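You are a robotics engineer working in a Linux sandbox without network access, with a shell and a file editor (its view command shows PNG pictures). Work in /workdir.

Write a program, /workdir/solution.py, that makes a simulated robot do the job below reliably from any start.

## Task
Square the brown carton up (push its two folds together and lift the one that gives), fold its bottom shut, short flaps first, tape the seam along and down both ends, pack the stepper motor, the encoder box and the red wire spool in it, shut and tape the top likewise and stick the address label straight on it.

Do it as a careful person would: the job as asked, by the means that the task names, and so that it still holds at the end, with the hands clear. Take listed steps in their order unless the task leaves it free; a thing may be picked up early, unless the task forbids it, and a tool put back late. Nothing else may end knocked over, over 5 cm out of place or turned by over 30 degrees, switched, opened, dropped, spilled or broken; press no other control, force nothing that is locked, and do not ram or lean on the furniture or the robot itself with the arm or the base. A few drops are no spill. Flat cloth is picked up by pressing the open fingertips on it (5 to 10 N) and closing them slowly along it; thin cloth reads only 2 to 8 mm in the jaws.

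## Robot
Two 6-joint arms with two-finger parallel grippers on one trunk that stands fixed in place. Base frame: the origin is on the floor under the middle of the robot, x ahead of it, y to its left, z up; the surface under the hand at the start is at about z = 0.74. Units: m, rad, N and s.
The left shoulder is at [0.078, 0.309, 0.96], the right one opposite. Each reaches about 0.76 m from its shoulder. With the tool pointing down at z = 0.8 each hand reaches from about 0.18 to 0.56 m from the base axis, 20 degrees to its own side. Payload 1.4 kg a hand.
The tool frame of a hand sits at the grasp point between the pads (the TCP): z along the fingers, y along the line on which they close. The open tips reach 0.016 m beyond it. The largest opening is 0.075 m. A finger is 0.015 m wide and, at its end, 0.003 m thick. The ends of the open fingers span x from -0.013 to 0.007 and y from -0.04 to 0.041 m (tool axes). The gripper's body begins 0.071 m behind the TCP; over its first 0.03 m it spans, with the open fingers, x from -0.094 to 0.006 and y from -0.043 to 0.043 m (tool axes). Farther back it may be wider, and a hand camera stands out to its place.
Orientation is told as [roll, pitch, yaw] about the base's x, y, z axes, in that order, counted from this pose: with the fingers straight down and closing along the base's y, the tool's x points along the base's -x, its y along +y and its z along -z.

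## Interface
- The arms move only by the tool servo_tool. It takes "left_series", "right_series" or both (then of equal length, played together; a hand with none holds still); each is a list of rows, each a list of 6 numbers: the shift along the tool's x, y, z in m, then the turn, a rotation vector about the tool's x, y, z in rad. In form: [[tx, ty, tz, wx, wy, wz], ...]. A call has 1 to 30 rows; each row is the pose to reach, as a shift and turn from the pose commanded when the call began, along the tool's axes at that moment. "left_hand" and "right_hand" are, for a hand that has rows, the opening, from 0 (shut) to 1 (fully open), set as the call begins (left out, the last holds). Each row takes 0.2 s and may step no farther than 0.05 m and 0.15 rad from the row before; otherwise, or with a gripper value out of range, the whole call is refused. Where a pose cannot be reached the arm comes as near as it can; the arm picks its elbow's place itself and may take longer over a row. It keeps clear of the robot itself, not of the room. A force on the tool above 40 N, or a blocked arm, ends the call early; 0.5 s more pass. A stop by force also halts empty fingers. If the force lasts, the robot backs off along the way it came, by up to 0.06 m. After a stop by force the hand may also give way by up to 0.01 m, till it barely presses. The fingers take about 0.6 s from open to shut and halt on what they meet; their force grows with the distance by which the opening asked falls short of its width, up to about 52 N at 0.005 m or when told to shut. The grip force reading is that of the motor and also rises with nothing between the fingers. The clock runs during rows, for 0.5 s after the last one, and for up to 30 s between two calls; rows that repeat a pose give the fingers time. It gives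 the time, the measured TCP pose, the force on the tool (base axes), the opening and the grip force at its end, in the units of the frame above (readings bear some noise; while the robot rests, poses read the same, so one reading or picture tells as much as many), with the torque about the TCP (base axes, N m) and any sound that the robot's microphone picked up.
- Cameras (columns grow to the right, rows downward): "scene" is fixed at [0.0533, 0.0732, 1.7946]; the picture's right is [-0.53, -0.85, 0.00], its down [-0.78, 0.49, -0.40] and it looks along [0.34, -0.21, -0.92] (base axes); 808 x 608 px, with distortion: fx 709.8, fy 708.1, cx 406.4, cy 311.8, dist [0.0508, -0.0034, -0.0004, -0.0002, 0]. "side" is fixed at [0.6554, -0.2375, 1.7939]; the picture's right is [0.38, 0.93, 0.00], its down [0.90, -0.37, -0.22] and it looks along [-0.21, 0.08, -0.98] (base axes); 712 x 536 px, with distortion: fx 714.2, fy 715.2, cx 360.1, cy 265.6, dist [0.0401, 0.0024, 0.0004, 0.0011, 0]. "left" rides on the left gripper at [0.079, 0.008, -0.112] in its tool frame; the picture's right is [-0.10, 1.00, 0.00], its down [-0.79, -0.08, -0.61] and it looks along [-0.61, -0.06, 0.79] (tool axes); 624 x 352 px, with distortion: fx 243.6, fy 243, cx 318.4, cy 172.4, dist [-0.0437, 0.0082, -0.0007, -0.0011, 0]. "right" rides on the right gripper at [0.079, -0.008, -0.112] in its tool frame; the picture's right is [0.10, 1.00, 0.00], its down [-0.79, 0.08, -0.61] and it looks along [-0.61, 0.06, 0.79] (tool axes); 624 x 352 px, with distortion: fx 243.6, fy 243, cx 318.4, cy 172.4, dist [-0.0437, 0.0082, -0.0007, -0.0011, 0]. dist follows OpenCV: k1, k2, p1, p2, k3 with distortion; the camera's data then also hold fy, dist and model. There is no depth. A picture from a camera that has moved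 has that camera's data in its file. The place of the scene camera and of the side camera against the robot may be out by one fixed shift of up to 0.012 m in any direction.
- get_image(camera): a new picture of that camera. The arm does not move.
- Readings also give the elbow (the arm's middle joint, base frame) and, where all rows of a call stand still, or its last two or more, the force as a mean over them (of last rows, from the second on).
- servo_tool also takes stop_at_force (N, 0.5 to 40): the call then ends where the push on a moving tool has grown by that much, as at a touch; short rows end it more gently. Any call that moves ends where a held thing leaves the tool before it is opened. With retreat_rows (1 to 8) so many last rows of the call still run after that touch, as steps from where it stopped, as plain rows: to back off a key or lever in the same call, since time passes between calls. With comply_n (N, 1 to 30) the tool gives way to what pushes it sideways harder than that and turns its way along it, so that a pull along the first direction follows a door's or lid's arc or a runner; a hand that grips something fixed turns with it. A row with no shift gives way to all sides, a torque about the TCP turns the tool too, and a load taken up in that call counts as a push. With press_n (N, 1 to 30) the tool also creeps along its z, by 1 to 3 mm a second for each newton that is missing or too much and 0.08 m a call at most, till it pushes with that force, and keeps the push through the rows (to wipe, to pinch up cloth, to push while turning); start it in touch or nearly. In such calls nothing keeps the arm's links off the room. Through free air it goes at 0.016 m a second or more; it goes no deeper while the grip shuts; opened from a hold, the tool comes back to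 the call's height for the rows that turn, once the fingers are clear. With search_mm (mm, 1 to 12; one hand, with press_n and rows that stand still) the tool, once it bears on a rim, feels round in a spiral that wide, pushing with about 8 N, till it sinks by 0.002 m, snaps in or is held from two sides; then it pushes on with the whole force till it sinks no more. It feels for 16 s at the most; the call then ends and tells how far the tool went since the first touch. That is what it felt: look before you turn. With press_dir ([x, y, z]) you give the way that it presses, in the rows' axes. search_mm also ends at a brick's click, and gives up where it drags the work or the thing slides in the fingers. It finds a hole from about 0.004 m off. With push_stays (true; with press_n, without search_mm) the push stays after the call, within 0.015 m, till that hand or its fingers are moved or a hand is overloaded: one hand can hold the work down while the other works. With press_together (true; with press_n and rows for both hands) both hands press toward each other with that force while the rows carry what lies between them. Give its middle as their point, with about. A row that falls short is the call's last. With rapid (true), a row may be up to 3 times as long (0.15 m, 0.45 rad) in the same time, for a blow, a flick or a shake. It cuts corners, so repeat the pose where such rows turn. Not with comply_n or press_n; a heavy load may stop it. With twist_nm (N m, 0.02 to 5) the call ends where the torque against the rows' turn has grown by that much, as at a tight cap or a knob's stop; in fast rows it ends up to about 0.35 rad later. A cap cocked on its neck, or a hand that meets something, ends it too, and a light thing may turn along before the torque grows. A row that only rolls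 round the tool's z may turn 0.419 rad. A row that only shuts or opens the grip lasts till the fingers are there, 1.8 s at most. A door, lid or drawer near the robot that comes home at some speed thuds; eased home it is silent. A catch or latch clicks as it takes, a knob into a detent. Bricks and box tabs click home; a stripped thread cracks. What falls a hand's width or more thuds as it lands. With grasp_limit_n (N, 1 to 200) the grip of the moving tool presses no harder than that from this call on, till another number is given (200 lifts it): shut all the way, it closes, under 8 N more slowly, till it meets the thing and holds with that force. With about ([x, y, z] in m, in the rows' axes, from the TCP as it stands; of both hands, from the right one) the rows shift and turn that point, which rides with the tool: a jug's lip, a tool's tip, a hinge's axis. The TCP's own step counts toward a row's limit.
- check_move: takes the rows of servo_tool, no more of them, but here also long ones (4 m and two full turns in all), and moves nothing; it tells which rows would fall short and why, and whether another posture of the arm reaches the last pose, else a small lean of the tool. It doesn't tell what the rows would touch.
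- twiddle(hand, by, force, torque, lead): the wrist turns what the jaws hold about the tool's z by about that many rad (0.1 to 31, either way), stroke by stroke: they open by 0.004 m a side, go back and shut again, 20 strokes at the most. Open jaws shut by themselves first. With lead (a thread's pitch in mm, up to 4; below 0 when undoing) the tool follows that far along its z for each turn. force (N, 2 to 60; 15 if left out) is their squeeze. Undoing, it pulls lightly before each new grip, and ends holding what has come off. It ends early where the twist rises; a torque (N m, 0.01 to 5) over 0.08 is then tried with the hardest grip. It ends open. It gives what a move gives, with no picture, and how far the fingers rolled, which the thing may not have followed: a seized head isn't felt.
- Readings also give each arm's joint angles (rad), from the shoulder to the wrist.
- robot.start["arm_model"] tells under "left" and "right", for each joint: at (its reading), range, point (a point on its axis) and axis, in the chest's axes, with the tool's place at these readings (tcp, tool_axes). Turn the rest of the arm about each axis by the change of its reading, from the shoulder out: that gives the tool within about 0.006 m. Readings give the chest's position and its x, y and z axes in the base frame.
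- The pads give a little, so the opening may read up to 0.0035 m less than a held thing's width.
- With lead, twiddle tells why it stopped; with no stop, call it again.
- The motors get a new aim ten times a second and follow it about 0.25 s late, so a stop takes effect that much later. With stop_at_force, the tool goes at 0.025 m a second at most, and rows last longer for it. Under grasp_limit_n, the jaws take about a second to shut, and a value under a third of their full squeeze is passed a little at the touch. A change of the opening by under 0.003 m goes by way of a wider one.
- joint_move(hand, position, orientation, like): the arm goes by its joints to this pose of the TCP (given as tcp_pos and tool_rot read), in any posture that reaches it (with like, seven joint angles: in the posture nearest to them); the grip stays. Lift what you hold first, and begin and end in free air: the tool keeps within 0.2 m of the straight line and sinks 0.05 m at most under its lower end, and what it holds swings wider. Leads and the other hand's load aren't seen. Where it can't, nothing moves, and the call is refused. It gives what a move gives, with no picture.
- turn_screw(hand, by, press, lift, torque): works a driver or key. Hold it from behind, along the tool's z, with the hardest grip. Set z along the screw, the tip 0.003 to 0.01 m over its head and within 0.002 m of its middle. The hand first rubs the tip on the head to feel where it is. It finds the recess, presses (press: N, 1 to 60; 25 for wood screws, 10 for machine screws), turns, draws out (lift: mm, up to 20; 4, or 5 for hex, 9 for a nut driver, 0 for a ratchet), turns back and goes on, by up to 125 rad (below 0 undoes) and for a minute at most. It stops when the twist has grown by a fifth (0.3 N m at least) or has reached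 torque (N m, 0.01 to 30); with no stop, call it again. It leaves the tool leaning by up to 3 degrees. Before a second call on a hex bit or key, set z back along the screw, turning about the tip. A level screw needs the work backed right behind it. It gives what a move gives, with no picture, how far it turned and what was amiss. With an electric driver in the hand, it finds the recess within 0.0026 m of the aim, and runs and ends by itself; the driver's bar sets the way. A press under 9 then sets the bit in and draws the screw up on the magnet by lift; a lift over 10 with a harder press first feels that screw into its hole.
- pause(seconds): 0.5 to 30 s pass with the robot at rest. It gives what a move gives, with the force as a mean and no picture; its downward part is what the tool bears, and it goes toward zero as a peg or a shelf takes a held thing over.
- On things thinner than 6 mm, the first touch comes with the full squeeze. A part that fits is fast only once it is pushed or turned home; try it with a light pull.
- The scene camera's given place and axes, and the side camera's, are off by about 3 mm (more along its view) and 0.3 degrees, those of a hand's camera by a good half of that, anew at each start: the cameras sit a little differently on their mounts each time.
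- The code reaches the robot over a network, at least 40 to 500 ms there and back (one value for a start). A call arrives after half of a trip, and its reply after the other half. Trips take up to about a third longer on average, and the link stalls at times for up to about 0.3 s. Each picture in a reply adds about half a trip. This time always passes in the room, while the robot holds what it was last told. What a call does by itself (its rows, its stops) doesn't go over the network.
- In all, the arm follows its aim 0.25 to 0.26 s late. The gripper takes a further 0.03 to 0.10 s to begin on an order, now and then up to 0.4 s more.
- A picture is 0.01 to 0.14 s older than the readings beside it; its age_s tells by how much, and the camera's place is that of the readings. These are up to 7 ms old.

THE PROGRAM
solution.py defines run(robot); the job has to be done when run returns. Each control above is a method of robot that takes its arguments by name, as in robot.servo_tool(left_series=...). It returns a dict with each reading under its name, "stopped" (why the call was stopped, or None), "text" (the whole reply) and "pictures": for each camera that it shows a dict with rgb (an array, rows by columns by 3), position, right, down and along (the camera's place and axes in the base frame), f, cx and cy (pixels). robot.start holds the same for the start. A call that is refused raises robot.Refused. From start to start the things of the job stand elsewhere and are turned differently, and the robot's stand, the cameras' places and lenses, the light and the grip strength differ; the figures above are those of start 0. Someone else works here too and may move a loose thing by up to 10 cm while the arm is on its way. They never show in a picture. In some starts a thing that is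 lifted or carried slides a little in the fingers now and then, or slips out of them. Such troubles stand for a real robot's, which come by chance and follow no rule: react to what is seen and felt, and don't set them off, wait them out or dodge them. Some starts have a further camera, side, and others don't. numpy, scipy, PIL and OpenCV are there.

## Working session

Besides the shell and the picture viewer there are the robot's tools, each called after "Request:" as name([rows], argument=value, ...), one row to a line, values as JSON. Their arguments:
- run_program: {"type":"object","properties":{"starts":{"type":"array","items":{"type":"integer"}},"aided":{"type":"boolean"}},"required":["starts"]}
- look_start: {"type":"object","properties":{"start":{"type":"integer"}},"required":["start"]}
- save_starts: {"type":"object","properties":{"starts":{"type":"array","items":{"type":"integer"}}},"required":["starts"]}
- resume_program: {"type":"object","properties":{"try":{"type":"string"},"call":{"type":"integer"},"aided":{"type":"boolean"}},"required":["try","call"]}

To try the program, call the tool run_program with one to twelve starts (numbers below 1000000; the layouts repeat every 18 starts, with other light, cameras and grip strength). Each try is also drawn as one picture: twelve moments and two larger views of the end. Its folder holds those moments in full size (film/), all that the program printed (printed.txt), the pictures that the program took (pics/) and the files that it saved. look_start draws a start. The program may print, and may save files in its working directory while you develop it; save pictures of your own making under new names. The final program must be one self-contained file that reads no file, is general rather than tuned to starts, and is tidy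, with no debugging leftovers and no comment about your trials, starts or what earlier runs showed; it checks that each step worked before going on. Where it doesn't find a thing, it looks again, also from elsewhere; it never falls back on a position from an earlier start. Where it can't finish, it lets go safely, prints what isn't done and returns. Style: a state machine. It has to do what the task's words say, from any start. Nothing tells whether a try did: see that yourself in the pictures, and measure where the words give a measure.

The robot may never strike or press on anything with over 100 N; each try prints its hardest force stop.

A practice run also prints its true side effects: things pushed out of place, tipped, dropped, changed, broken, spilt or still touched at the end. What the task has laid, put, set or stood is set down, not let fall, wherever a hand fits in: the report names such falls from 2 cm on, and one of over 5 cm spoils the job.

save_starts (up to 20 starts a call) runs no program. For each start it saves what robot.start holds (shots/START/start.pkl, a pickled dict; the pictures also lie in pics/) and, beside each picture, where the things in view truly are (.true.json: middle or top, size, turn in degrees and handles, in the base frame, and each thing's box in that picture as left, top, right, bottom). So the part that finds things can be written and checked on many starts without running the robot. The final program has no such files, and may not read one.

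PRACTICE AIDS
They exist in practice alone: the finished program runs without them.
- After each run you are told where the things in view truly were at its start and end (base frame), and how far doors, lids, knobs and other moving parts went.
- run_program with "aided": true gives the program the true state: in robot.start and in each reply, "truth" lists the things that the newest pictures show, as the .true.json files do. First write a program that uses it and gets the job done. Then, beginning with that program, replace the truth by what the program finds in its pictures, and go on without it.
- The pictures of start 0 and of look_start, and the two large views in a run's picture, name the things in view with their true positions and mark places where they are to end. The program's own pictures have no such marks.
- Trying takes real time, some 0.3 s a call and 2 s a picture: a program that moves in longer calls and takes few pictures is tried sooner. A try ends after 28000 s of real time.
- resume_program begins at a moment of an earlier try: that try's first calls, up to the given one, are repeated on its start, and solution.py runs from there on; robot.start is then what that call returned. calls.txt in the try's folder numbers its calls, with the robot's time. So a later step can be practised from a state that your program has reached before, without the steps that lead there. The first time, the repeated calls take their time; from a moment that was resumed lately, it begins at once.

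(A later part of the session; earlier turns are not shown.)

```bash
cd /workdir; cat src/job.py
```

```text
UNKNOWN = [box(frame([.65, -.2, .7]), .5, 1, .125), box(frame([.85, -.25, .9]), .3, .35, .11)]
# Postures (degrees) from which the hands' cameras cover the table.
SURVEY = {'right': [(29, 1, 91, 75, 34, -105), (6, 25, 100, 41, 54, -96), (-1, -18, 114, 74, 5, -25), (-51, 7, 125, 40, -63, 93)],
          'left': [(4, 13, 115, 47, 54, -97), (-21, 5, 86, 79, 11, 10), (-53, -3, 100, 62, -24, 95), (-48, 38, 60, 75, -44, 78)]}


class Bench:
    """What is known of the table, and the ways of moving over it and looking at it."""

    def __init__(self, robot):
        self.bot = Bot(robot)
        self.eyes = Eyes(self.bot)
        self.places, self.carton, self.examined, self.views = {}, None, None, []
        self.front = self.left = None

    def limb(self, side, opening=None):
        held = self.bot.holding.get(side)
        return Limb(self.bot.arm[side], self.bot.opening(side) if opening is None else opening, load_of(*held) if held else NO_LOAD)

    def boxes(self, but=()):
        but = [*but, *(held.name for held in self.bot.holding.values())]
        boxes = [b for name, place in self.places.items() if name not in but for b in boxes_of(name, place)]
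        return boxes + (self.carton.boxes() if self.carton and CARTON not in but else [])

    def obstacles(self, side=None, but=()):
        """All that is in the way of one arm, or of both."""
        boxes = TRUNK + [TABLE_TOP] + (self.boxes(but) if self.places else UNKNOWN)
        return boxes + ([self.limb(OTHER[side]).body(self.bot.angles(OTHER[side]))] if side else [])

    def travel(self, side, goal, opening=None, but=(), speed=0.22):
        """Through free air to a pose."""
        bot = self.bot
        q, room = bot.arm[side].solve(goal)
        if room < -0.1:
            raise Trouble('a pose is out of reach')
        bot.retune(side)
        limb = self.limb(side, max(bot.opening(side), opening or 0))
        way = limb.route(bot.angles(side), bot.arm[side].within(q), self.obstacles(side, but))
        bot.swing({side: way}, speed, grips=None if opening is None else {side: opening})

    def park(self, *sides):
        for side in sides:
            spot = tip_at(V(.27, .5 * OUT[side], .98), tilted(rad(25) * OUT[side], rad(25)))
            if gap(self.bot.pose(side), spot)[0] > 0.04:
                self.travel(side, spot)

    def look(self, side, target, distances, slope=30, bearing=None):
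        """A picture of the target by this hand's camera, at about that slope to the vertical and towards that bearing."""
        bot = self.bot
        poses = np.concatenate([self.eyes.vantage(side, target, ANY_WAY, d) for d in distances])
        ray = target - (poses @ self.eyes.mount[side])[:, :3, 3]
        amiss = (np.arccos(-ray[:, 2] / np.linalg.norm(ray, axis=1)) - rad(slope)) ** 2
        if bearing is not None:
            amiss += 0.25 * wrap(np.arctan2(ray[:, 1], ray[:, 0]) - bearing) ** 2
        keep = np.argsort(amiss)[:len(amiss) // 3]
        q, mark = self.limb(side).rate(poses[keep], self.obstacles(side), False)
        far = 0.1 * ((q - bot.angles(side)) ** 2).sum(1)
        self.travel(side, poses[keep[np.argmin(6 * (1 - mark) ** 2 + 4 * amiss[keep] + far)]])
        return self.shoot(side)

    def shoot(self, camera):
        return self.eyes.shoot(camera)

    def overview(self, turn):
        """Pictures of the whole table, with the arms turned by so many degrees from their usual postures."""
        self.park('left')
        views = []
        for side in ('right', 'left'):
            for posture in SURVEY[side]:
                self.travel(side, self.bot.arm[side].pose(np.radians(posture + V(turn, 0, 0, 0, 0, 0))), 0.0)
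                views.append(self.shoot(side))
            if side == 'right':
                self.park(side)
                views += [self.shoot(camera) for camera in self.eyes.fixed]
        return views

    def free_cells(self, margin, but=()):
        """The cells of the map that lie on the table and this far from all things."""
        points = np.dstack([MAP, np.full(MAP.shape[:2], TABLE + 0.02)])
        inside = (MAP[..., 0] > self.front + margin) & (MAP[..., 1] < self.left - margin) & (MAP[..., 1] > self.places[GUN][1] - 0.12)
        inside &= (MAP - self.places[LEAFLET][:2]) @ level(self.places[LEAFLET][2])[:2] < 0.1
        return inside & (distances(points, [(T, half + 0.03 * EZ) for T, half in self.boxes(but)]) > margin)

    def locate(self, name, views):
        """Finds a thing in these views, at its place or near it; tells how far it was from there."""
        known = self.places[name]
        views = without(views, solids(self.carton.boxes()) if self.carton else [])
        fit = self.eyes.fit(views, [model_of(name, known)], (20, 14, 10, 6, 4, 3))
        if fit.share < SURE:
            period = math.pi if name == FLAT else 2 * math.pi
            yaws = [yaw for yaw in KINDS[name].yaws if name == GUN or abs(wrap(rad(yaw) - known[2], period)) < 0.7]
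            place = search(views, KINDS[name].patches, yaws, self.free_cells(0.0, [name]) & cells_near(known, 0.15))[0]
            place[2] = known[2] + wrap(place[2] - known[2], period)
            fit = max(fit, refine(self.eyes, name, views, place, (20, 14, 10, 6, 4, 3)), key=lambda f: f.share)
        return self.accept(name, fit)

    def accept(self, name, fit):
        """Takes a thing's place from a fit, if that is good enough; tells how far it is from the old one."""
        self.trace(name, fit)
        if fit.share < LIKELY:
            return None
        self.eyes.learn(fit)
        known, self.places[name] = self.places[name], fit.numbers
        return norm(fit.numbers[:2] - known[:2])

    def sight(self, name, sides, distances):
        """Looks at a thing from near by; where it isn't found, from farther off and from elsewhere."""
        for slope, more in ((30, 0), (15, .1), (45, .06)):
            target = on_table(*self.places[name], .02)[:3, 3]
            moved = self.locate(name, [self.look(side, target, np.add(distances, more), slope) for side in sides])
            if moved is not None:
                return moved
        raise Trouble('the %s is not to be seen' % name)

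    def sight_item(self, name):
        """Looks at an item and its neighbours from more and more sides, and ever farther round its place; tells if it was found."""
        target, views = on_table(*self.places[name], .02)[:3, 3], []
        for turn, distance in ((-50, .27), (50, .27), (0, .36), (120, .33), (-120, .33)):
            view = self.look('left', target, (distance, distance + .04), 30, heading(target - self.bot.arm['left'].base) + rad(turn))
            views += without([view], solids(self.boxes(ITEMS)))
            if len(views) > 1:
                areas = {item: self.free_cells(0.0, ITEMS) & cells_near(self.places[item], 0.075 * len(views)) for item in ITEMS if item in self.places}
                fits = find_items(self.eyes, views, areas)
                self.note('items', {n[:3]: round(f.share, 2) for n, f in fits.items()})
                self.places.update({item: fit.numbers for item, fit in fits.items() if fit.share > SURE})
                if name in fits:
                    return self.accept(name, fits[name]) is not None
        return False

    def examine(self, guesses=None, sides=SIDES, folds=0.1):
        """Looks at the carton and keeps the one of these guesses that fits best, put right."""
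        if not guesses and self.carton is self.examined:
            return
        guesses = guesses or [self.carton]
        spread = [.02, .02, .12, .2 if guesses[0].slack() else .05] + [folds] * 4

        def best(guesses):
            return max(((self.eyes.fit(views, [g.model(spread)], (30, 20, 14, 10, 6, 4)), g) for g in guesses), key=lambda pair: pair[0].share)
        for slope, bearing, more, enough in ((45, 60, 0, 0.7), (30, 90, .04, 0.66), (55, 30, .04, 0.58)):
            target = self.carton.pose()[:3, 3]
            views = [self.look(side, target, (.36 + more, .4 + more), slope, -OUT[side] * rad(bearing)) for side in sides]
            for shifts in ([(0, 0, 0)], [(x, y, 0) for x in (-.06, 0, .06) for y in (-.06, 0, .06)] + [(0, 0, .35), (0, 0, -.35)]):
                fit, guess = best([guess.changed(place=guess.numbers[:3] + shift) for guess in guesses for shift in shifts])
                if fit.share < 0.85:
                    rivals = [g.changed(place=fit.numbers[:3]) for g in guesses if g.stance == guess.stance and len(guesses) > 1]
                    fit, guess = best([guess._replace(numbers=fit.numbers)] + rivals)
                self.trace(CARTON, fit)
                if fit.share >= enough:
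                    self.eyes.learn(fit)
                    self.carton = self.examined = guess._replace(numbers=fit.numbers)
                    self.views = views
                    return
        raise Trouble('the carton is not to be made out')

    def flaps_may_be(self, *folds):
        """Guesses of the carton with its flaps at these folds (degrees); none, if it has just been examined."""
        return [self.carton.changed(folds=np.radians(fold)) for fold in folds if self.carton is not self.examined]

    def top_colours(self, T, xs, ys):
        """On a grid over the carton's top T, and for each of its last views: what that shows, and the warmth and shade there."""
        points = apply(T, np.dstack(np.meshgrid(xs, ys, [0], indexing='ij')))
        for again in (False, True):
            if again:
                self.views.append(self.look('left', T[:3, 3], (.27, .31), 15))
            hidden, warm, shade = (np.array([sample(getattr(view, name), view.project(points)[0]) for view in self.views])
                                   for name in ('hidden', 'warm', 'shade'))
            if (hidden == 0).any(0).mean() > 0.95:
                break
        return hidden == 0, warm, shade

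    def stance_seen(self):
        """The outline of the half sealed carton is alike in all stances; but on top there is the tape, the dark inside, or a plain wall."""
        top = on_table(*self.carton.turned(STANDING).numbers[:3], WALL + FLAP)
        seen, warm, shade = self.top_colours(top, np.linspace(-0.085, 0.085, 15), np.linspace(-0.06, 0.06, 11))
        light, middle, dark = np.percentile(shade[seen], (10, 50, 85))
        self.note('top', seen.any(0).mean(), (warm[seen] > TAPE_WARMTH).mean(), light, middle, dark)
        if (seen & (warm > TAPE_WARMTH)).any(0)[:, 4:7].mean() > 0.6 and middle < 0.6:
            return UPENDED
        return STANDING if dark - light > 0.45 or middle > 0.7 else LYING

    def seam_taped(self):
        """Whether tape is to be seen on both sides of the seam, all along it; what glints in one view may show in another."""
        lid = self.carton.lid()
        for bearing in (None, 0, -120):
            if bearing is not None:
                self.views.append(self.look('left', lid[:3, 3], (.27, .31), 30, rad(bearing)))
            seen, warm, _ = self.top_colours(lid, np.linspace(-0.098, 0.098, 20), (-0.008, 0.008))
            self.note('seam', seen.any(0).sum(), np.sort(100 * (seen * warm).max(0), None).astype(int)[::4].tolist())
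            if (seen.any(0) & ~(seen & (warm > TAPE_WARMTH)).any(0)).sum() < 3:
                return True
        return False

    def fallen_in(self):
        """Where in the carton something lies that was not set down there, if anywhere."""
        floor = self.carton.floor()
        views = [self.look('left', floor[:3, 3], (.38, .42), 10, rad(bearing)) for bearing in (-90, 0)]
        views = without(views, solids([box(floor @ P @ T, *half + 0.006) for item, P in self.packed.items() for T, half in KINDS[item].parts]))
        inside = distances(np.dstack([MAP, np.full(MAP.shape[:2], TABLE)]), [box(floor, LONG, SHORT, 1)]) < -0.018
        place, score = search(views, [(like_thing, .03, 0, 0, .02, .02, 0)], [0], inside)
        self.note('inside', score, apply(inv(floor), V(*place[:2], TABLE)))
        return frame(apply(inv(floor), V(*place[:2], floor[2, 3]))) if score > 0.5 else None

    def trace(self, name, fit):
        pass


TAPE_WARMTH = 0.74
Held = namedtuple('Held', 'name grasp')
Goals = namedtuple('Goals', 'poses marks boxes height middle', defaults=(0.06, None))
FLARED, AJAR = (-40, 0, -40, 0), (87, 52, 87, 52)
Grasp = namedtuple('Grasp', 'pose grasp goal mark')
WIDTH = {MOTOR: 0.042, ENCODER: 0.048, SPOOL: 0.05, GUN: 0.022}
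# Turned by so many degrees, a thing is the same to the hand.
ALIKE = {MOTOR: 90, ENCODER: 180, SPOOL: 10, GUN: 360}
# In the tape gun's frame: its roller, its centre of gravity, and the pose of the hand that works it.
ROLLER, GUN_CENTRE, GUN_WEIGHT = V(.141, -.0495, .029), V(.01, 0, .029), 4.2
GUN_GRASP = frame([-.06, -.017, .023], axes_zy(Ry(rad(-20)) @ -EZ, -EY))
# How far the roller's axis is from the inner face of the board that it rolls on.
RIDE = 0.012 + BOARD
# Poses of the hand on the label's free end, in the feeder's frame; the plainest come first.
LABEL_GRASPS = frame([.046, 0, .075], orientations((180, 168, 192, 156, 204, 144, 216), (75, 70, 65), (90, -90)))


@lru_cache(None)
def grasps(name):
    """Poses of the hand on a thing, in the thing's frame; for each the ways to come at it, square or somewhat askew; and their costs."""
    askew = [(0, 0)] if name in (SPOOL, GUN) else [(twist, lean) for twist in (0, -10, 10, -20, 20) for lean in (0, -12, 12)]
    ways = [(yaw + twist, lean, 0.005 * abs(twist) + 0.012 * abs(lean)) for twist, lean in askew for yaw in range(0, 360, ALIKE[name])]
    p = GUN_GRASP[:3, 3] if name == GUN else V(0, 0, 2 * KINDS[name].parts[0][1][2] - 0.01)
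    found = [(frame(p, tilted(0, rad(tilt))), [frame(p, Rz(rad(yaw)) @ Rx(rad(lean)) @ tilted(0, rad(tilt))) for yaw, lean, _ in ways],
              [cost + 0.004 * max(tilt - 32, 0) + 0.001 * max(-tilt, 0) for _, _, cost in ways])
             for tilt in (-36, -32, -28, -24, -16, -8, -4, 0, 4, 8, 12, 16, 20, 24, 28, 32, 36, 40, 44, 48, 52)]
    return [np.array(column) for column in zip(*found)]


def place_of(T):
    return V(*T[:2, 3], heading(T[:3, 0]))


def load_of(name, grasp):
    """A thing in the hand, as balls."""
    parts = KINDS[name].parts[name == LABEL:]
    return np.array([(*apply(inv(grasp) @ T, [x, 0, 0]), max(half[1:]) + 0.004) for T, half in parts for x in {half[1] - half[0], half[0] - half[1]}])


def gun_at(S, roller, lean):
    """The gun's pose with its roller at this point of the frame S, and its handle leaning so many degrees over the x axis."""
    R = Ry(rad(180 - lean)) @ Rx(-math.pi / 2)
    return S @ frame(roller - R @ ROLLER, R)


def label_spot(carton, side):
    """The label's place on the carton, on this side of the seam."""
    return carton.lid() @ frame([0.025, 0.04 * side, 0])


def label_way(carton, side, grasp):
    """The poses in which a hand with this grasp, or a stack of such, lays the label and then leaves it."""
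    R = Ry(rad(-17)) @ grasp[..., :3, :3]
    return np.array([label_spot(carton, side) @ frame([x, 0, z], R) for x, z in ((.03, .07), (.035, .035), (.046, .014), (.086, .014), (.11, .075))])
< truncated lines 263-915 >
..., self.on_lid(.01, 0, .012, 8, turn=0)]}, 0.1)
        bot.move({'left': self.on_lid(.01, 0, .008, 14, turn=0)}, 0.1, grips={'left': 0.045}, rest=1)
        self.note('held')
        if abs(apply(inv(S), tip_of(bot.pose('left')))[2]) > 0.02:
            raise Trouble('the flaps do not lie flat')
        bot.listen()
        zero[0] = roll('yz', (-end + 0.005, low, 86), (-end + 0.005, low, 86, 5), rest=2)[0] + end
        roll('yz', (-end, -0.03, 86, 5))
        first = bot.listen().replace('snap', '')
        roll('yz', (-end, -0.012, 86, 5))
        # Pressed against the edge, the roller would leap far over it and break the tape; so it steps over it.
        roll('xy', (-end, -0.003, 86, 5), (-end, 0, 86), (-end, RIDE + 0.012, 86))
        first += bot.listen()
        roll('xy', (-0.103, RIDE + 0.012, 85))
        roll('xy', (-0.103, RIDE, 84), (-0.103, RIDE, 84, 0, -7), rest=1)
        zero[2] = roll('xy', (-0.07, RIDE, 80, 0, -10))[2] - RIDE
        hold = self.beside_seam(S, grasp)
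        bot.move({'left': [self.on_lid(.01, 0, .01, turn=0), self.on_lid(.05, -.02, .03, turn=0)]}, 0.15)
        bot.swing({'left': [bot.arm['left'].solve(shifted(hold, 0, 0, 0.02))[0]]}, grips={'left': 0.0})
        bot.move({'left': [hold, bot.arm['left'].loaded(hold, -16 * EZ)]}, 0.1)
        self.note('beside')
        for x, lean in ((-0.02, 75), (0.02, 66), (0.06, 55), (0.09, 46)):
            roll('xy', (x, RIDE, lean, 0, -9))
        roll('xy', (0.1, RIDE, 42, 0, -4))
        for step in range(8):
            z = roll('xy', (0.108 + 0.004 * step, RIDE - 0.002 * step, 36, 0, -2.5), speed=0.04)[2]
            if z < 0:
                break
        trim[0] = 0
        along = bot.listen()
        for z in (min(z, -0.012), -0.03):
            roll('yz', (end, z, 28, -6), speed=0.04)
        last = bot.listen()
        for z in (-0.04, low):
            roll('yz', (end, z, 28, -6), speed=0.04)
        last += bot.listen().replace('snap', '')
        for lean in (42, 52, 62, 72, 82):
            roll('yz', (end, low + 0.003, lean, -3), speed=0.08)
            if 'snap' in bot.listen():
                break
        # The tape rips as it comes off the roll, every few centimetres, and snaps where it parts.
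        self.laid_whole = 'rip' in first and along.count('rip') > 4 and 'rip' in last and 'snap' not in first + along + last
        self.note('taped', [(part.count('rip'), part.count('snap')) for part in (first, along, last)], lean)
        roll('', (0.17, -0.045, 50), (0.17, 0.08, 60), (-0.1, 0.08, 80), (-0.2, 0.06, 80), speed=0.15)
        bot.move({'left': [hold, shifted(hold, 0, 0, 0.04)]})
        return 'return_gun'

    def beside_seam(self, S, grasp):
        """A pose of the left fingertips on the far flap that leaves the gun and its arm their way."""
        way = [gun_at(S, V(x, 0, z), lean) @ grasp for x, z, lean in (
            (-.06, RIDE, 80), (.02, RIDE, 66), (.1, RIDE, 44), (.125, 0, 40), (.125, -.055, 40), (.135, -.05, 70))]
        postures = self.bot.arm['right'].solve(np.array(way))[0]
        boxes = [self.limb('right').body(q) for q in postures] + self.obstacles(None, [CARTON]) + self.carton.changed(folds=math.pi / 2).boxes()
        Rs = orientations(range(-150, -40, 10), range(40, 76, 7), range(-120, 121, 15))
        limb, poses = self.limb('left', 0), np.concatenate([tip_at(apply(S, [x, -.059, .0045]), Rs) for x in (.06, .085)])
        q, mark = limb.rate(poses, boxes)
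        # The robot keeps its arms well apart by itself, and would cut the stroke short for that.
        apart = limb.clearance(q, [Limb(self.bot.arm['right']).body(posture) for posture in postures]).min(1)
        best = np.argmax(np.minimum(mark, 0.6) + 20 * np.minimum(apart, 0.095) - 0.02 * ((q - self.bot.angles('left')) ** 2).sum(1))
        self.note('beside', describe(poses[best]), mark[best], apart[best], self.bot.arm['right'].solve(np.array(way))[1].min())
        return poses[best]

    def return_gun(self):
        self.lay_gun()
        return 'check_seam'

    def check_seam(self):
        self.examine([self.carton.changed(folds=np.radians(folds)) for folds in (90, AJAR, (90, 90, 90, 52))])
        if not (self.laid_whole and self.seam_taped()):
            if self.visits['tape'] < 5 or min(self.carton.numbers[5::2]) < rad(78):
                return 'turn'
            print('Not done: the tape may still have a gap.')
        self.carton = self.carton.changed(folds=math.pi / 2)
        self.visits.clear()
        if self.carton.sealed:
            return 'take_label'
        self.carton = Carton(UPENDED, True, np.r_[self.carton.numbers[:3], np.zeros(5)])
        return 'stand_up'

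    def lay_gun(self):
        goals = [on_table(*self.gun_home + [0, 0, rad(turn)]) for turn in sorted(range(-24, 27, 2), key=abs)]
        self.put('right', goals[self.at_gun([goal @ self.bot.holding['right'].grasp for goal in goals])])

    def flare(self):
        """Bends the short flaps outward, so that a hand has room to reach in."""
        bot = self.bot
        self.examine()
        if self.bring(90):
            return 'flare'
        folds = 40, 10, -20, -45, -70, -90
        ways = {s: self.on_short_flap(s, -1, folds, (32, 32, 32, 32, 28, 24)) for s in SIDES}
        self.both_to({s: shifted(ways[s][0], 0, 0, 0.05) for s in SIDES}, dict.fromkeys(SIDES, 0.0))
        forces = (0, 0), (0, 0), (1.5, 0), (2, 2), (1, 4), (0, 4.5)
        bot.move({s: [bot.arm[s].loaded(T, out * OUT[s] * self.carton.pose()[:3, 0] - down * EZ) for T, (out, down) in zip(ways[s], forces)]
                  for s in SIDES}, 0.1, rest=2)
        self.note('flared')
        bot.move({s: ways[s][-2:1:-1] + [shifted(ways[s][1], 0, 0, 0.045)] for s in SIDES}, 0.13)
        self.carton = self.carton.changed(folds=np.radians(FLARED))
        self.examine(folds=0.25)
        return 'pack' if max(self.carton.numbers[4::2]) < rad(-22) else 'flare'

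    def pack(self):
        """Puts the next item in; one that lies badly for that is first set nearer."""
        waiting = [name for name in ITEMS if name not in self.packed]
        if not waiting:
            self.fallen_in()  # DEV
            return 'fold_short'
        self.examine()
        name, floor = waiting[0], self.carton.floor()
        if not self.sight_item(name):
            inside = self.fallen_in()
            if inside is None:
                raise Trouble('the %s is not to be seen' % name)
            self.packed[name] = inside
            del self.places[name]
        elif self.spare_room(name) < 0:
            self.clear_away(name)
        elif self.bring(90):
            pass
        elif self.shift(name, self.slots(name, self.carton), 0.7 - 0.35 * self.visits[name]):
            self.packed[name] = inv(floor) @ on_table(*self.places.pop(name), floor[2, 3] - TABLE)
        else:
            self.visits[name] += 1
            self.clear_away(name)
        return 'pack'

    def label_grasp(self, carton):
        """The grasp with which the left hand has most room, both at the feeder and on this carton, and its mark."""
        L, boxes = on_table(*self.places[LABEL]), self.obstacles(None, [LABEL, CARTON]) + carton.boxes()
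        taking = [self.limb('left', 0.03).rate(shifted(L @ LABEL_GRASPS, back * L[:3, 0]), boxes, False)[1] for back in (0, 0.04)]
        laying = [self.limb('left', 0).rate(label_way(carton, side, LABEL_GRASPS), boxes)[1].reshape(-1, len(LABEL_GRASPS)).min(0) for side in (-1, 1)]
        marks = np.minimum(np.min(taking, 0), np.max(laying, 0) + 0.2).clip(None, 0.6) - 0.006 * np.arange(len(LABEL_GRASPS))
        return LABEL_GRASPS[marks.argmax()], marks.max()

    def take_label(self):
        """Pinches the end of the label that stands out of the feeder, and draws it off; a carton that is in the way is moved first."""
        bot = self.bot
        if 'left' in bot.holding:
            return 'stick_label'
        self.examine()
        self.park('right')
        self.sight(LABEL, ['left'], (0.2, 0.24))
        grasp, mark = self.label_grasp(self.carton)
        if mark < 0.25 and self.visits['take_label'] < 4:
            spots = [V(max(self.front + 0.1, self.work_spot()[0] - back), y, rad(yaw)) for back in (0.03, 0) for y in (-0.2, -0.24) for yaw in (125, 110)]
            marks = V(*[self.label_grasp(self.carton.changed(place=spot))[1] for spot in spots])
            self.note('spots', mark, marks.round(2).tolist())
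            if any(self.carry(STANDING, spots[k]) for k in np.argsort(-marks, kind='stable') if marks[k] > mark + 0.15):
                return 'take_label'
        L = on_table(*self.places[LABEL])
        T = L @ grasp
        self.note('label', describe(T), describe(grasp), mark)
        self.travel('left', shifted(T, 0.04 * L[:3, 0]), 0.03)
        self.empty_pinch = self.pinch()
        bot.grip({'left': 0.03})
        bot.settle({'left': shifted(T, 0.04 * L[:3, 0])})
        bot.move({'left': shifted(bot.aim('left'), -0.04 * L[:3, 0])}, 0.06)
        bot.settle({'left': T})
        force = self.pinch()
        self.note('pinched', self.empty_pinch, force)
        bot.move({'left': [shifted(bot.aim('left'), back * L[:3, 0] + up * EZ) for back, up in ((0.01, 0.02), (0.03, 0.08))]}, 0.05)
        if force < 1.14 * self.empty_pinch:
            raise Trouble('the label was not gripped')
        bot.holding['left'] = Held(LABEL, grasp)
        return 'stick_label'

    def pinch(self):
        """Shuts the left fingers and tells their force; the label is too thin to show in the opening, but it raises that force."""
        self.bot.grip({'left': 0}, 5)
        return self.bot.now['left_grip_force']

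    def on_label(self, xs, boxes):
        """The poses of the right fingertips, pressing with some force, in a posture that suits these places along the label."""
        spot, Rs = label_spot(self.carton, self.label_side), orientations(range(0, 151, 15), (20, 35, 50), (0,))
        marks = np.min([self.limb('right', 0).rate(tip_at(apply(spot, [x, 0, 0.003]), Rs), boxes)[1] for x in xs], 0)
        R = Rs[np.argmax(np.minimum(marks, 0.7) - 0.3 * Rs[:, 2, 2])]
        self.note('rub', describe(frame(R=R)), marks.max())
        return lambda x, y, z=0.0, force=0.0: self.bot.arm['right'].loaded(tip_at(apply(spot, [x, y, z + 0.003]), R), -force * EZ)

    def pin_label(self, tips, x):
        """Presses there with the right fingertips, at the height that they feel; tells that height."""
        self.bot.move({'right': [tips(x, 0, 0.025), tips(x, 0), tips(x, 0, force=6)]}, 0.08, rest=1)
        felt = (self.bot.pose('right') - tips(x, 0))[2, 3]
        self.bot.move({'right': tips(x, 0, felt, 6)}, 0.08, rest=1)
        self.note('felt', felt)
        return felt

    def stick_label(self):
        """Lays the label lengthwise beside the seam, where the right fingertips pin it till the left ones are away."""
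        bot, known = self.bot, self.carton
        # One camera alone measures less well than both did, but it shows if the carton has been moved.
        self.examine([known], ['right'])
        if (abs(self.carton.numbers - known.numbers)[:3] < [0.015, 0.015, rad(5)]).all():
            self.carton = known
        ways = {side: label_way(self.carton, side, bot.holding['left'].grasp) for side in (-1, 1)}
        marks = {side: self.limb('left', 0).rate(way, self.obstacles(None, [LABEL]))[1].min() for side, way in ways.items()}
        self.label_side = max(marks, key=marks.get)
        way = ways[self.label_side]
        self.note('lay', describe(way[2]), *marks.values())
        self.park('right')
        self.travel('left', way[0], speed=0.14)
        bot.settle({'left': way[0]})
        self.label_note()
        tips = self.on_label([-0.025], self.obstacles() + [self.limb('left').body(bot.arm['left'].solve(way[2])[0])])
        self.travel('right', tips(-0.06, 0, 0.05), 0.0)
        way = [shifted(T, bot.lag('left')) for T in way]
        bot.move({'left': way[1:3]}, 0.04, rest=1)
        self.label_note()
        self.pin_label(tips, -0.025)
        self.label_note()
        held = bot.holding.pop('left')
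        bot.grip({'left': 0.012})
        bot.move({'left': way[3:]}, 0.06)
        self.label_note()
        bot.move({'right': [tips(-0.025, 0), tips(-0.025, 0, 0.05)]}, 0.1)
        if self.pinch() > 1.14 * self.empty_pinch:
            bot.holding['left'] = held
            raise Trouble('the label has stayed on the finger')
        self.note('left', bot.now['left_grip_force'])
        return 'press_label'

    def press_label(self):
        """Dabs the label down all over; rubbing would drag the carton along."""
        if 'left' in self.bot.holding:
            return 'stick_label'
        self.examine([self.carton])
        self.park('left')
        tips = self.on_label([-0.04, 0.04], self.obstacles())
        self.travel('right', tips(-0.02, 0, 0.04), 0.0)
        felt = self.pin_label(tips, -0.02)
        for x in (-0.02, 0, 0.02, 0.038, -0.038):
            dabs = [tips(x, y, z, force) for y in (0, -0.018, 0.018) for z, force in ((0.012, 0), (0, 0), (felt, 5), (0, 0), (0.012, 0))]
            self.bot.move({'right': dabs}, 0.1)
            self.label_note()
        self.bot.move({'right': tips(-0.038, 0, 0.06)})
        return 'check_label'

    def check_label(self):
        self.examine([self.carton])
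        seen, warm, _ = self.top_colours(self.carton.lid(), np.arange(-0.1, 0.1, 0.002), np.arange(-0.074, 0.075, 0.002))
        best = seen.sum((1, 2)).argmax()
        paper = cv2.morphologyEx(np.uint8(np.where(seen[best], warm[best] < 0.25, (seen & (warm < 0.25)).any(0))), cv2.MORPH_OPEN, np.ones((5, 5)))
        if paper.sum() < 500:
            print('The label is not on the carton.')
            return 'take_label'
        askew = wrap(rad(cv2.minAreaRect(cv2.findNonZero(paper))[2]), math.pi / 2)
        self.note('paper', int(paper.sum()), deg(askew))
        if abs(askew) > rad(10):
            print('Not done: the label sticks %.0f degrees askew.' % abs(deg(askew)))
        return 'tidy'

    def tidy(self):
        """Turns the tape gun back to how it lay, and takes the hands away."""
        self.sight_gun()
        off = self.places[GUN] - self.gun_home
        if norm(off[:2]) > 0.025 or abs(wrap(off[2])) > rad(14):
            self.shift(GUN, Goals(on_table(*self.gun_home)[None], V(1), self.obstacles(None, [GUN])))
            return 'tidy'
        self.park(*SIDES)

    def best(self, side, tip, Rs, opening=0.0):
        """Of the poses with these tool axes and the fingertips there, the first that suits the arm well."""
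        poses = tip_at(tip, np.array(Rs))
        marks = self.limb(side, opening).rate(poses, self.obstacles(None, [FLAT, CARTON]))[1]
        best = np.argmax(np.minimum(marks, 0.6) - 0.02 * np.arange(len(marks)))
        self.note('best', describe(poses[best]), marks[best])
        return poses[best]
```

```bash
cd /workdir; sed -n '/^== #454/,/^== #574/p' runs/052_start126/log.txt | cut -c1-210
```

```text
== #454 t=1050 turn
#458 fit carton share 0.62 err -9,0,0 [-2 90 88 90 93]C506,-118,787 y-56 t90 bb:90 fb:90 lb:89 lt:67 rt:60 rw:89 
#458 fit carton share 0.62 err -9,0,0 [-2 90 88 90 92]=
#462 fit carton share 0.61 err -8,0,0 [ 1 90 87 91 89]C506,-118,787 y-56 t90 bb:90 lb:89 lt:67 rb:89 rt:60 rw:89 
#462 fit carton share 0.61 err -8,0,0 [ 1 90 88 91 89]=
#466 fit carton share 0.70 err -9,-2,0 [ 0 87 57 87 52]C506,-118,787 y-56 t90 bb:90 fb:90 lb:89 lt:67 rt:60 rw:89 
#466 carry (-66 68 -72) 0.72 (81 54 19) 0.79 |l 276,-63,955 lag 0,1,3 F 2,-2,1 |r 253,-300,978 lag 1,0,-1 F 2,0,3 |=
#470 squeezed |l 366,-68,794 lag 13,-11,14 F -4,7,1 |r 492,-262,788 lag -20,21,4 F 5,-6,-1 |C510,-123,787 y-56 t90 bb:90 fb:90 lb:89 lt:67 rt:60 rw:89 
#471 carried -5,4,-1 |l 365,-66,794 lag 9,-7,14 F -1,3,0 |r 502,-251,787 lag -24,26,4 F 2,-7,0 |C512,-113,787 y-52 t90 bb:90 fb:90 lb:89 lt:67 rt:60 rw:89 
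#472 released |l 330,-37,785 lag 1,0,3 F 1,-1,-3 |r 515,-267,788 lag 0,1,-1 F -5,2,1 |C508,-108,787 y-51 t90 bb:90 fb:90 lb:89 lt:67 rt:60 rw:89 
== #472 t=1103 turn
#476 fit carton share 0.56 err -10,0,0 [ 0 90 93 90 90]C508,-108,787 y-51 t90 bb:90 lb:89 lt:67 rb:89 rt:60 rw:89 
#476 fit carton share 0.56 err -10,0,0 [ 0 90 93 90 90]=
#480 fit carton share 0.58 err -8,0,0 [ 1 90 89 91 90]=
#480 fit carton share 0.59 err -8,0,0 [ 1 90 88 91 91]=
#484 fit carton share 0.68 err -8,-1,1 [-1 87 52 87 53]C508,-108,787 y-51 t90 bb:90 fb:90 lb:89 lt:67 rt:60 rw:89 
== #484 t=1133 take_gun
#486 fit tape gun share 0.61 err -9,-1,-1 
#486 gun () 1.000 0 |l 287,-14,941 lag 0,-1,0 F 2,0,1 |r 374,-549,889 lag 0,0,0 F -4,1,1 |C508,-108,787 y-51 t90 bb:90 fb:90 lb:89 lt:67 rt:60 
#492 gripped 0.022 1,0,1 |l 286,-14,941 lag 0,-1,1 F 2,-1,0 |r 388,-610,749 lag -1,1,-3 F 1,0,1 |=
== #493 t=1153 tape
#495 fit carton share 0.53 err -2,7,5 [-4 87 51 87 54]C508,-108,787 y-51 t90 fb:90 lb:89 lt:67 rt:60 
#495 fit carton share 0.53 err -2,7,5 [-4 87 50 87 54]=
#497 fit carton share 0.46 err -12,-1,-2 [ 3 87 52 87 53]=
#497 fit carton share 0.46 err -12,-1,-2 [ 3 87 52 87 53]=
#499 fit carton share 0.61 err -7,1,2 [-2 87 52 87 54]C508,-108,787 y-51 t90 bb:90 fb:90 lb:89 lt:67 rt:60 
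#502 roll aim -156,-48 lean 86 at -154,3,-50 F -3,-2,-4 err -7,-1,0 |C508,-108,787 y-51 t90 lb:89 lt:67 rt:60 rw:89 
#505 held |l 405,-119,789 lag -15,19,-21 F 2,-2,3 |r 564,-278,982 lag 12,0,35 F 2,0,-4 |C487,-82,787 y-51 t90 bb:90 fb:90 lb:89 lt:107 rt:60 
tape: the flaps do not lie flat
#505 RECOVER |l 405,-119,789 lag -15,19,-21 F 2,-2,3 |r 564,-278,982 lag 12,0,35 F 2,0,-4 |=
#507 gun () 1.000 6 |r 543,-288,1008 lag 7,-2,31 F 1,0,-6 |C536,-4,787 y-53 t90 bb:90 fb:90 lt:63 rt:60 rw:89 
#511 put 0.022 10,-7,1 |r 397,-598,749 lag 6,2,2 F 0,0,0 |C536,-4,787 y-53 t90 
== #514 t=1210 turn
#518 fit carton share 0.54 err -9,1,0 [ 0 87 52 87 54]C536,-4,787 y-53 t90 bb:90 fb:90 lb:89 lt:63 rt:60 rw:89 
#518 fit carton share 0.54 err -9,1,0 [ 0 87 52 87 54]=
#522 fit carton share 0.17 err -101,-69,0 [-2 90 92 90 90]=
#522 fit carton share 0.55 err -19,-9,0 [ 0 87 52 86 50]=
#526 fit carton share 0.08 err -48,-110,1 [-2 87 52 88 52]=
#526 fit carton share 0.72 err -10,-1,0 [ 1 87 52 87 53]=
#526 carry (-62 56 -58) 0.70 (82 54 19) 0.70 |l 283,-53,956 lag 1,0,2 F 1,-2,1 |r 268,-313,965 lag 0,-1,0 F 1,0,1 |=
#530 squeezed |l 390,40,792 lag 20,-14,16 F -7,9,4 |r 529,-145,786 lag -22,20,5 F 6,-5,0 |C538,-7,787 y-53 t90 bb:90 fb:90 lb:89 lt:63 rt:60 rw:89 
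#531 carried -6,1,-2 |l 367,-62,794 lag 9,-17,20 F -9,10,5 |r 502,-250,787 lag -25,24,3 F -1,-3,-2 |C515,-111,787 y-54 t90 bb:90 fb:90 lb:89 lt:63 rt:60 rw:89 
#532 released |l 331,-39,784 lag -1,-1,4 F 1,-2,-1 |r 514,-271,787 lag 0,1,1 F -5,2,1 |C513,-111,787 y-54 t90 bb:90 fb:90 lb:89 lt:63 rt:60 rw:89 
== #532 t=1275 turn
#536 fit carton share 0.57 err -10,1,0 [ 1 87 52 86 52]C513,-111,787 y-54 t90 bb:90 lb:89 lt:63 rb:89 rt:60 rw:89 
#536 fit carton share 0.57 err -10,1,0 [ 1 87 52 87 52]=
#540 fit carton share 0.54 err -8,1,0 [ 0 90 89 91 90]=
#540 fit carton share 0.53 err -8,1,0 [ 0 90 89 91 90]=
#544 fit carton share 0.71 err -8,-1,0 [ 0 87 53 87 51]C513,-111,787 y-54 t90 bb:90 fb:90 lb:89 lt:63 rt:60 rw:89 
== #544 t=1306 take_gun
#546 fit tape gun share 0.68 err -11,0,0 
#546 gun () 1.000 0 |l 286,-13,942 lag 0,-2,0 F 1,-1,0 |r 385,-548,872 lag 1,-1,-1 F -3,3,-1 |C513,-111,787 y-54 t90 bb:90 fb:90 lb:89 lt:63 rt:60 
#552 gripped 0.022 -1,0,-1 |l 286,-13,942 lag 0,-2,-1 F 1,-1,0 |r 393,-600,747 lag 1,0,-3 F -1,1,1 |=
== #553 t=1326 tape
#555 fit carton share 0.48 err 2,10,8 [-7 87 50 86 51]C513,-111,787 y-54 t90 fb:90 lb:89 lt:63 rt:60 
#555 fit carton share 0.49 err 1,11,8 [-7 87 46 86 51]=
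#557 fit carton share 0.40 err -11,0,-1 [ 3 87 53 87 51]=
#557 fit carton share 0.44 err -50,-29,0 [ 1 84 53 87 50]=
#559 fit carton share 0.64 err -8,0,1 [-2 87 53 87 51]C513,-111,787 y-54 t90 bb:90 fb:90 lb:89 lt:63 rt:60 
#562 roll aim -156,-48 lean 86 at -154,2,-51 F -3,-3,-3 err -7,-5,-3 |C513,-111,787 y-54 t90 lb:89 lt:63 rt:60 rw:89 
#565 held |l 407,-121,787 lag -15,20,-20 F 0,-1,2 |r 561,-284,980 lag 12,0,37 F 3,-1,-5 |C492,-86,787 y-54 t90 bb:90 fb:90 lb:89 lt:106 rt:60 
tape: the flaps do not lie flat
#565 RECOVER |l 407,-121,787 lag -15,20,-20 F 0,-1,2 |r 561,-284,980 lag 12,0,37 F 3,-1,-5 |=
#567 gun () 1.000 6 |r 537,-297,1006 lag 8,1,31 F 1,0,-5 |C544,-10,787 y-55 t90 bb:90 fb:90 lt:67 rt:60 rw:89 
#571 put 0.022 14,-8,4 |r 401,-600,751 lag 2,3,0 F -1,0,0 |C544,-10,787 y-55 t90 
== #574 t=1385 turn
```

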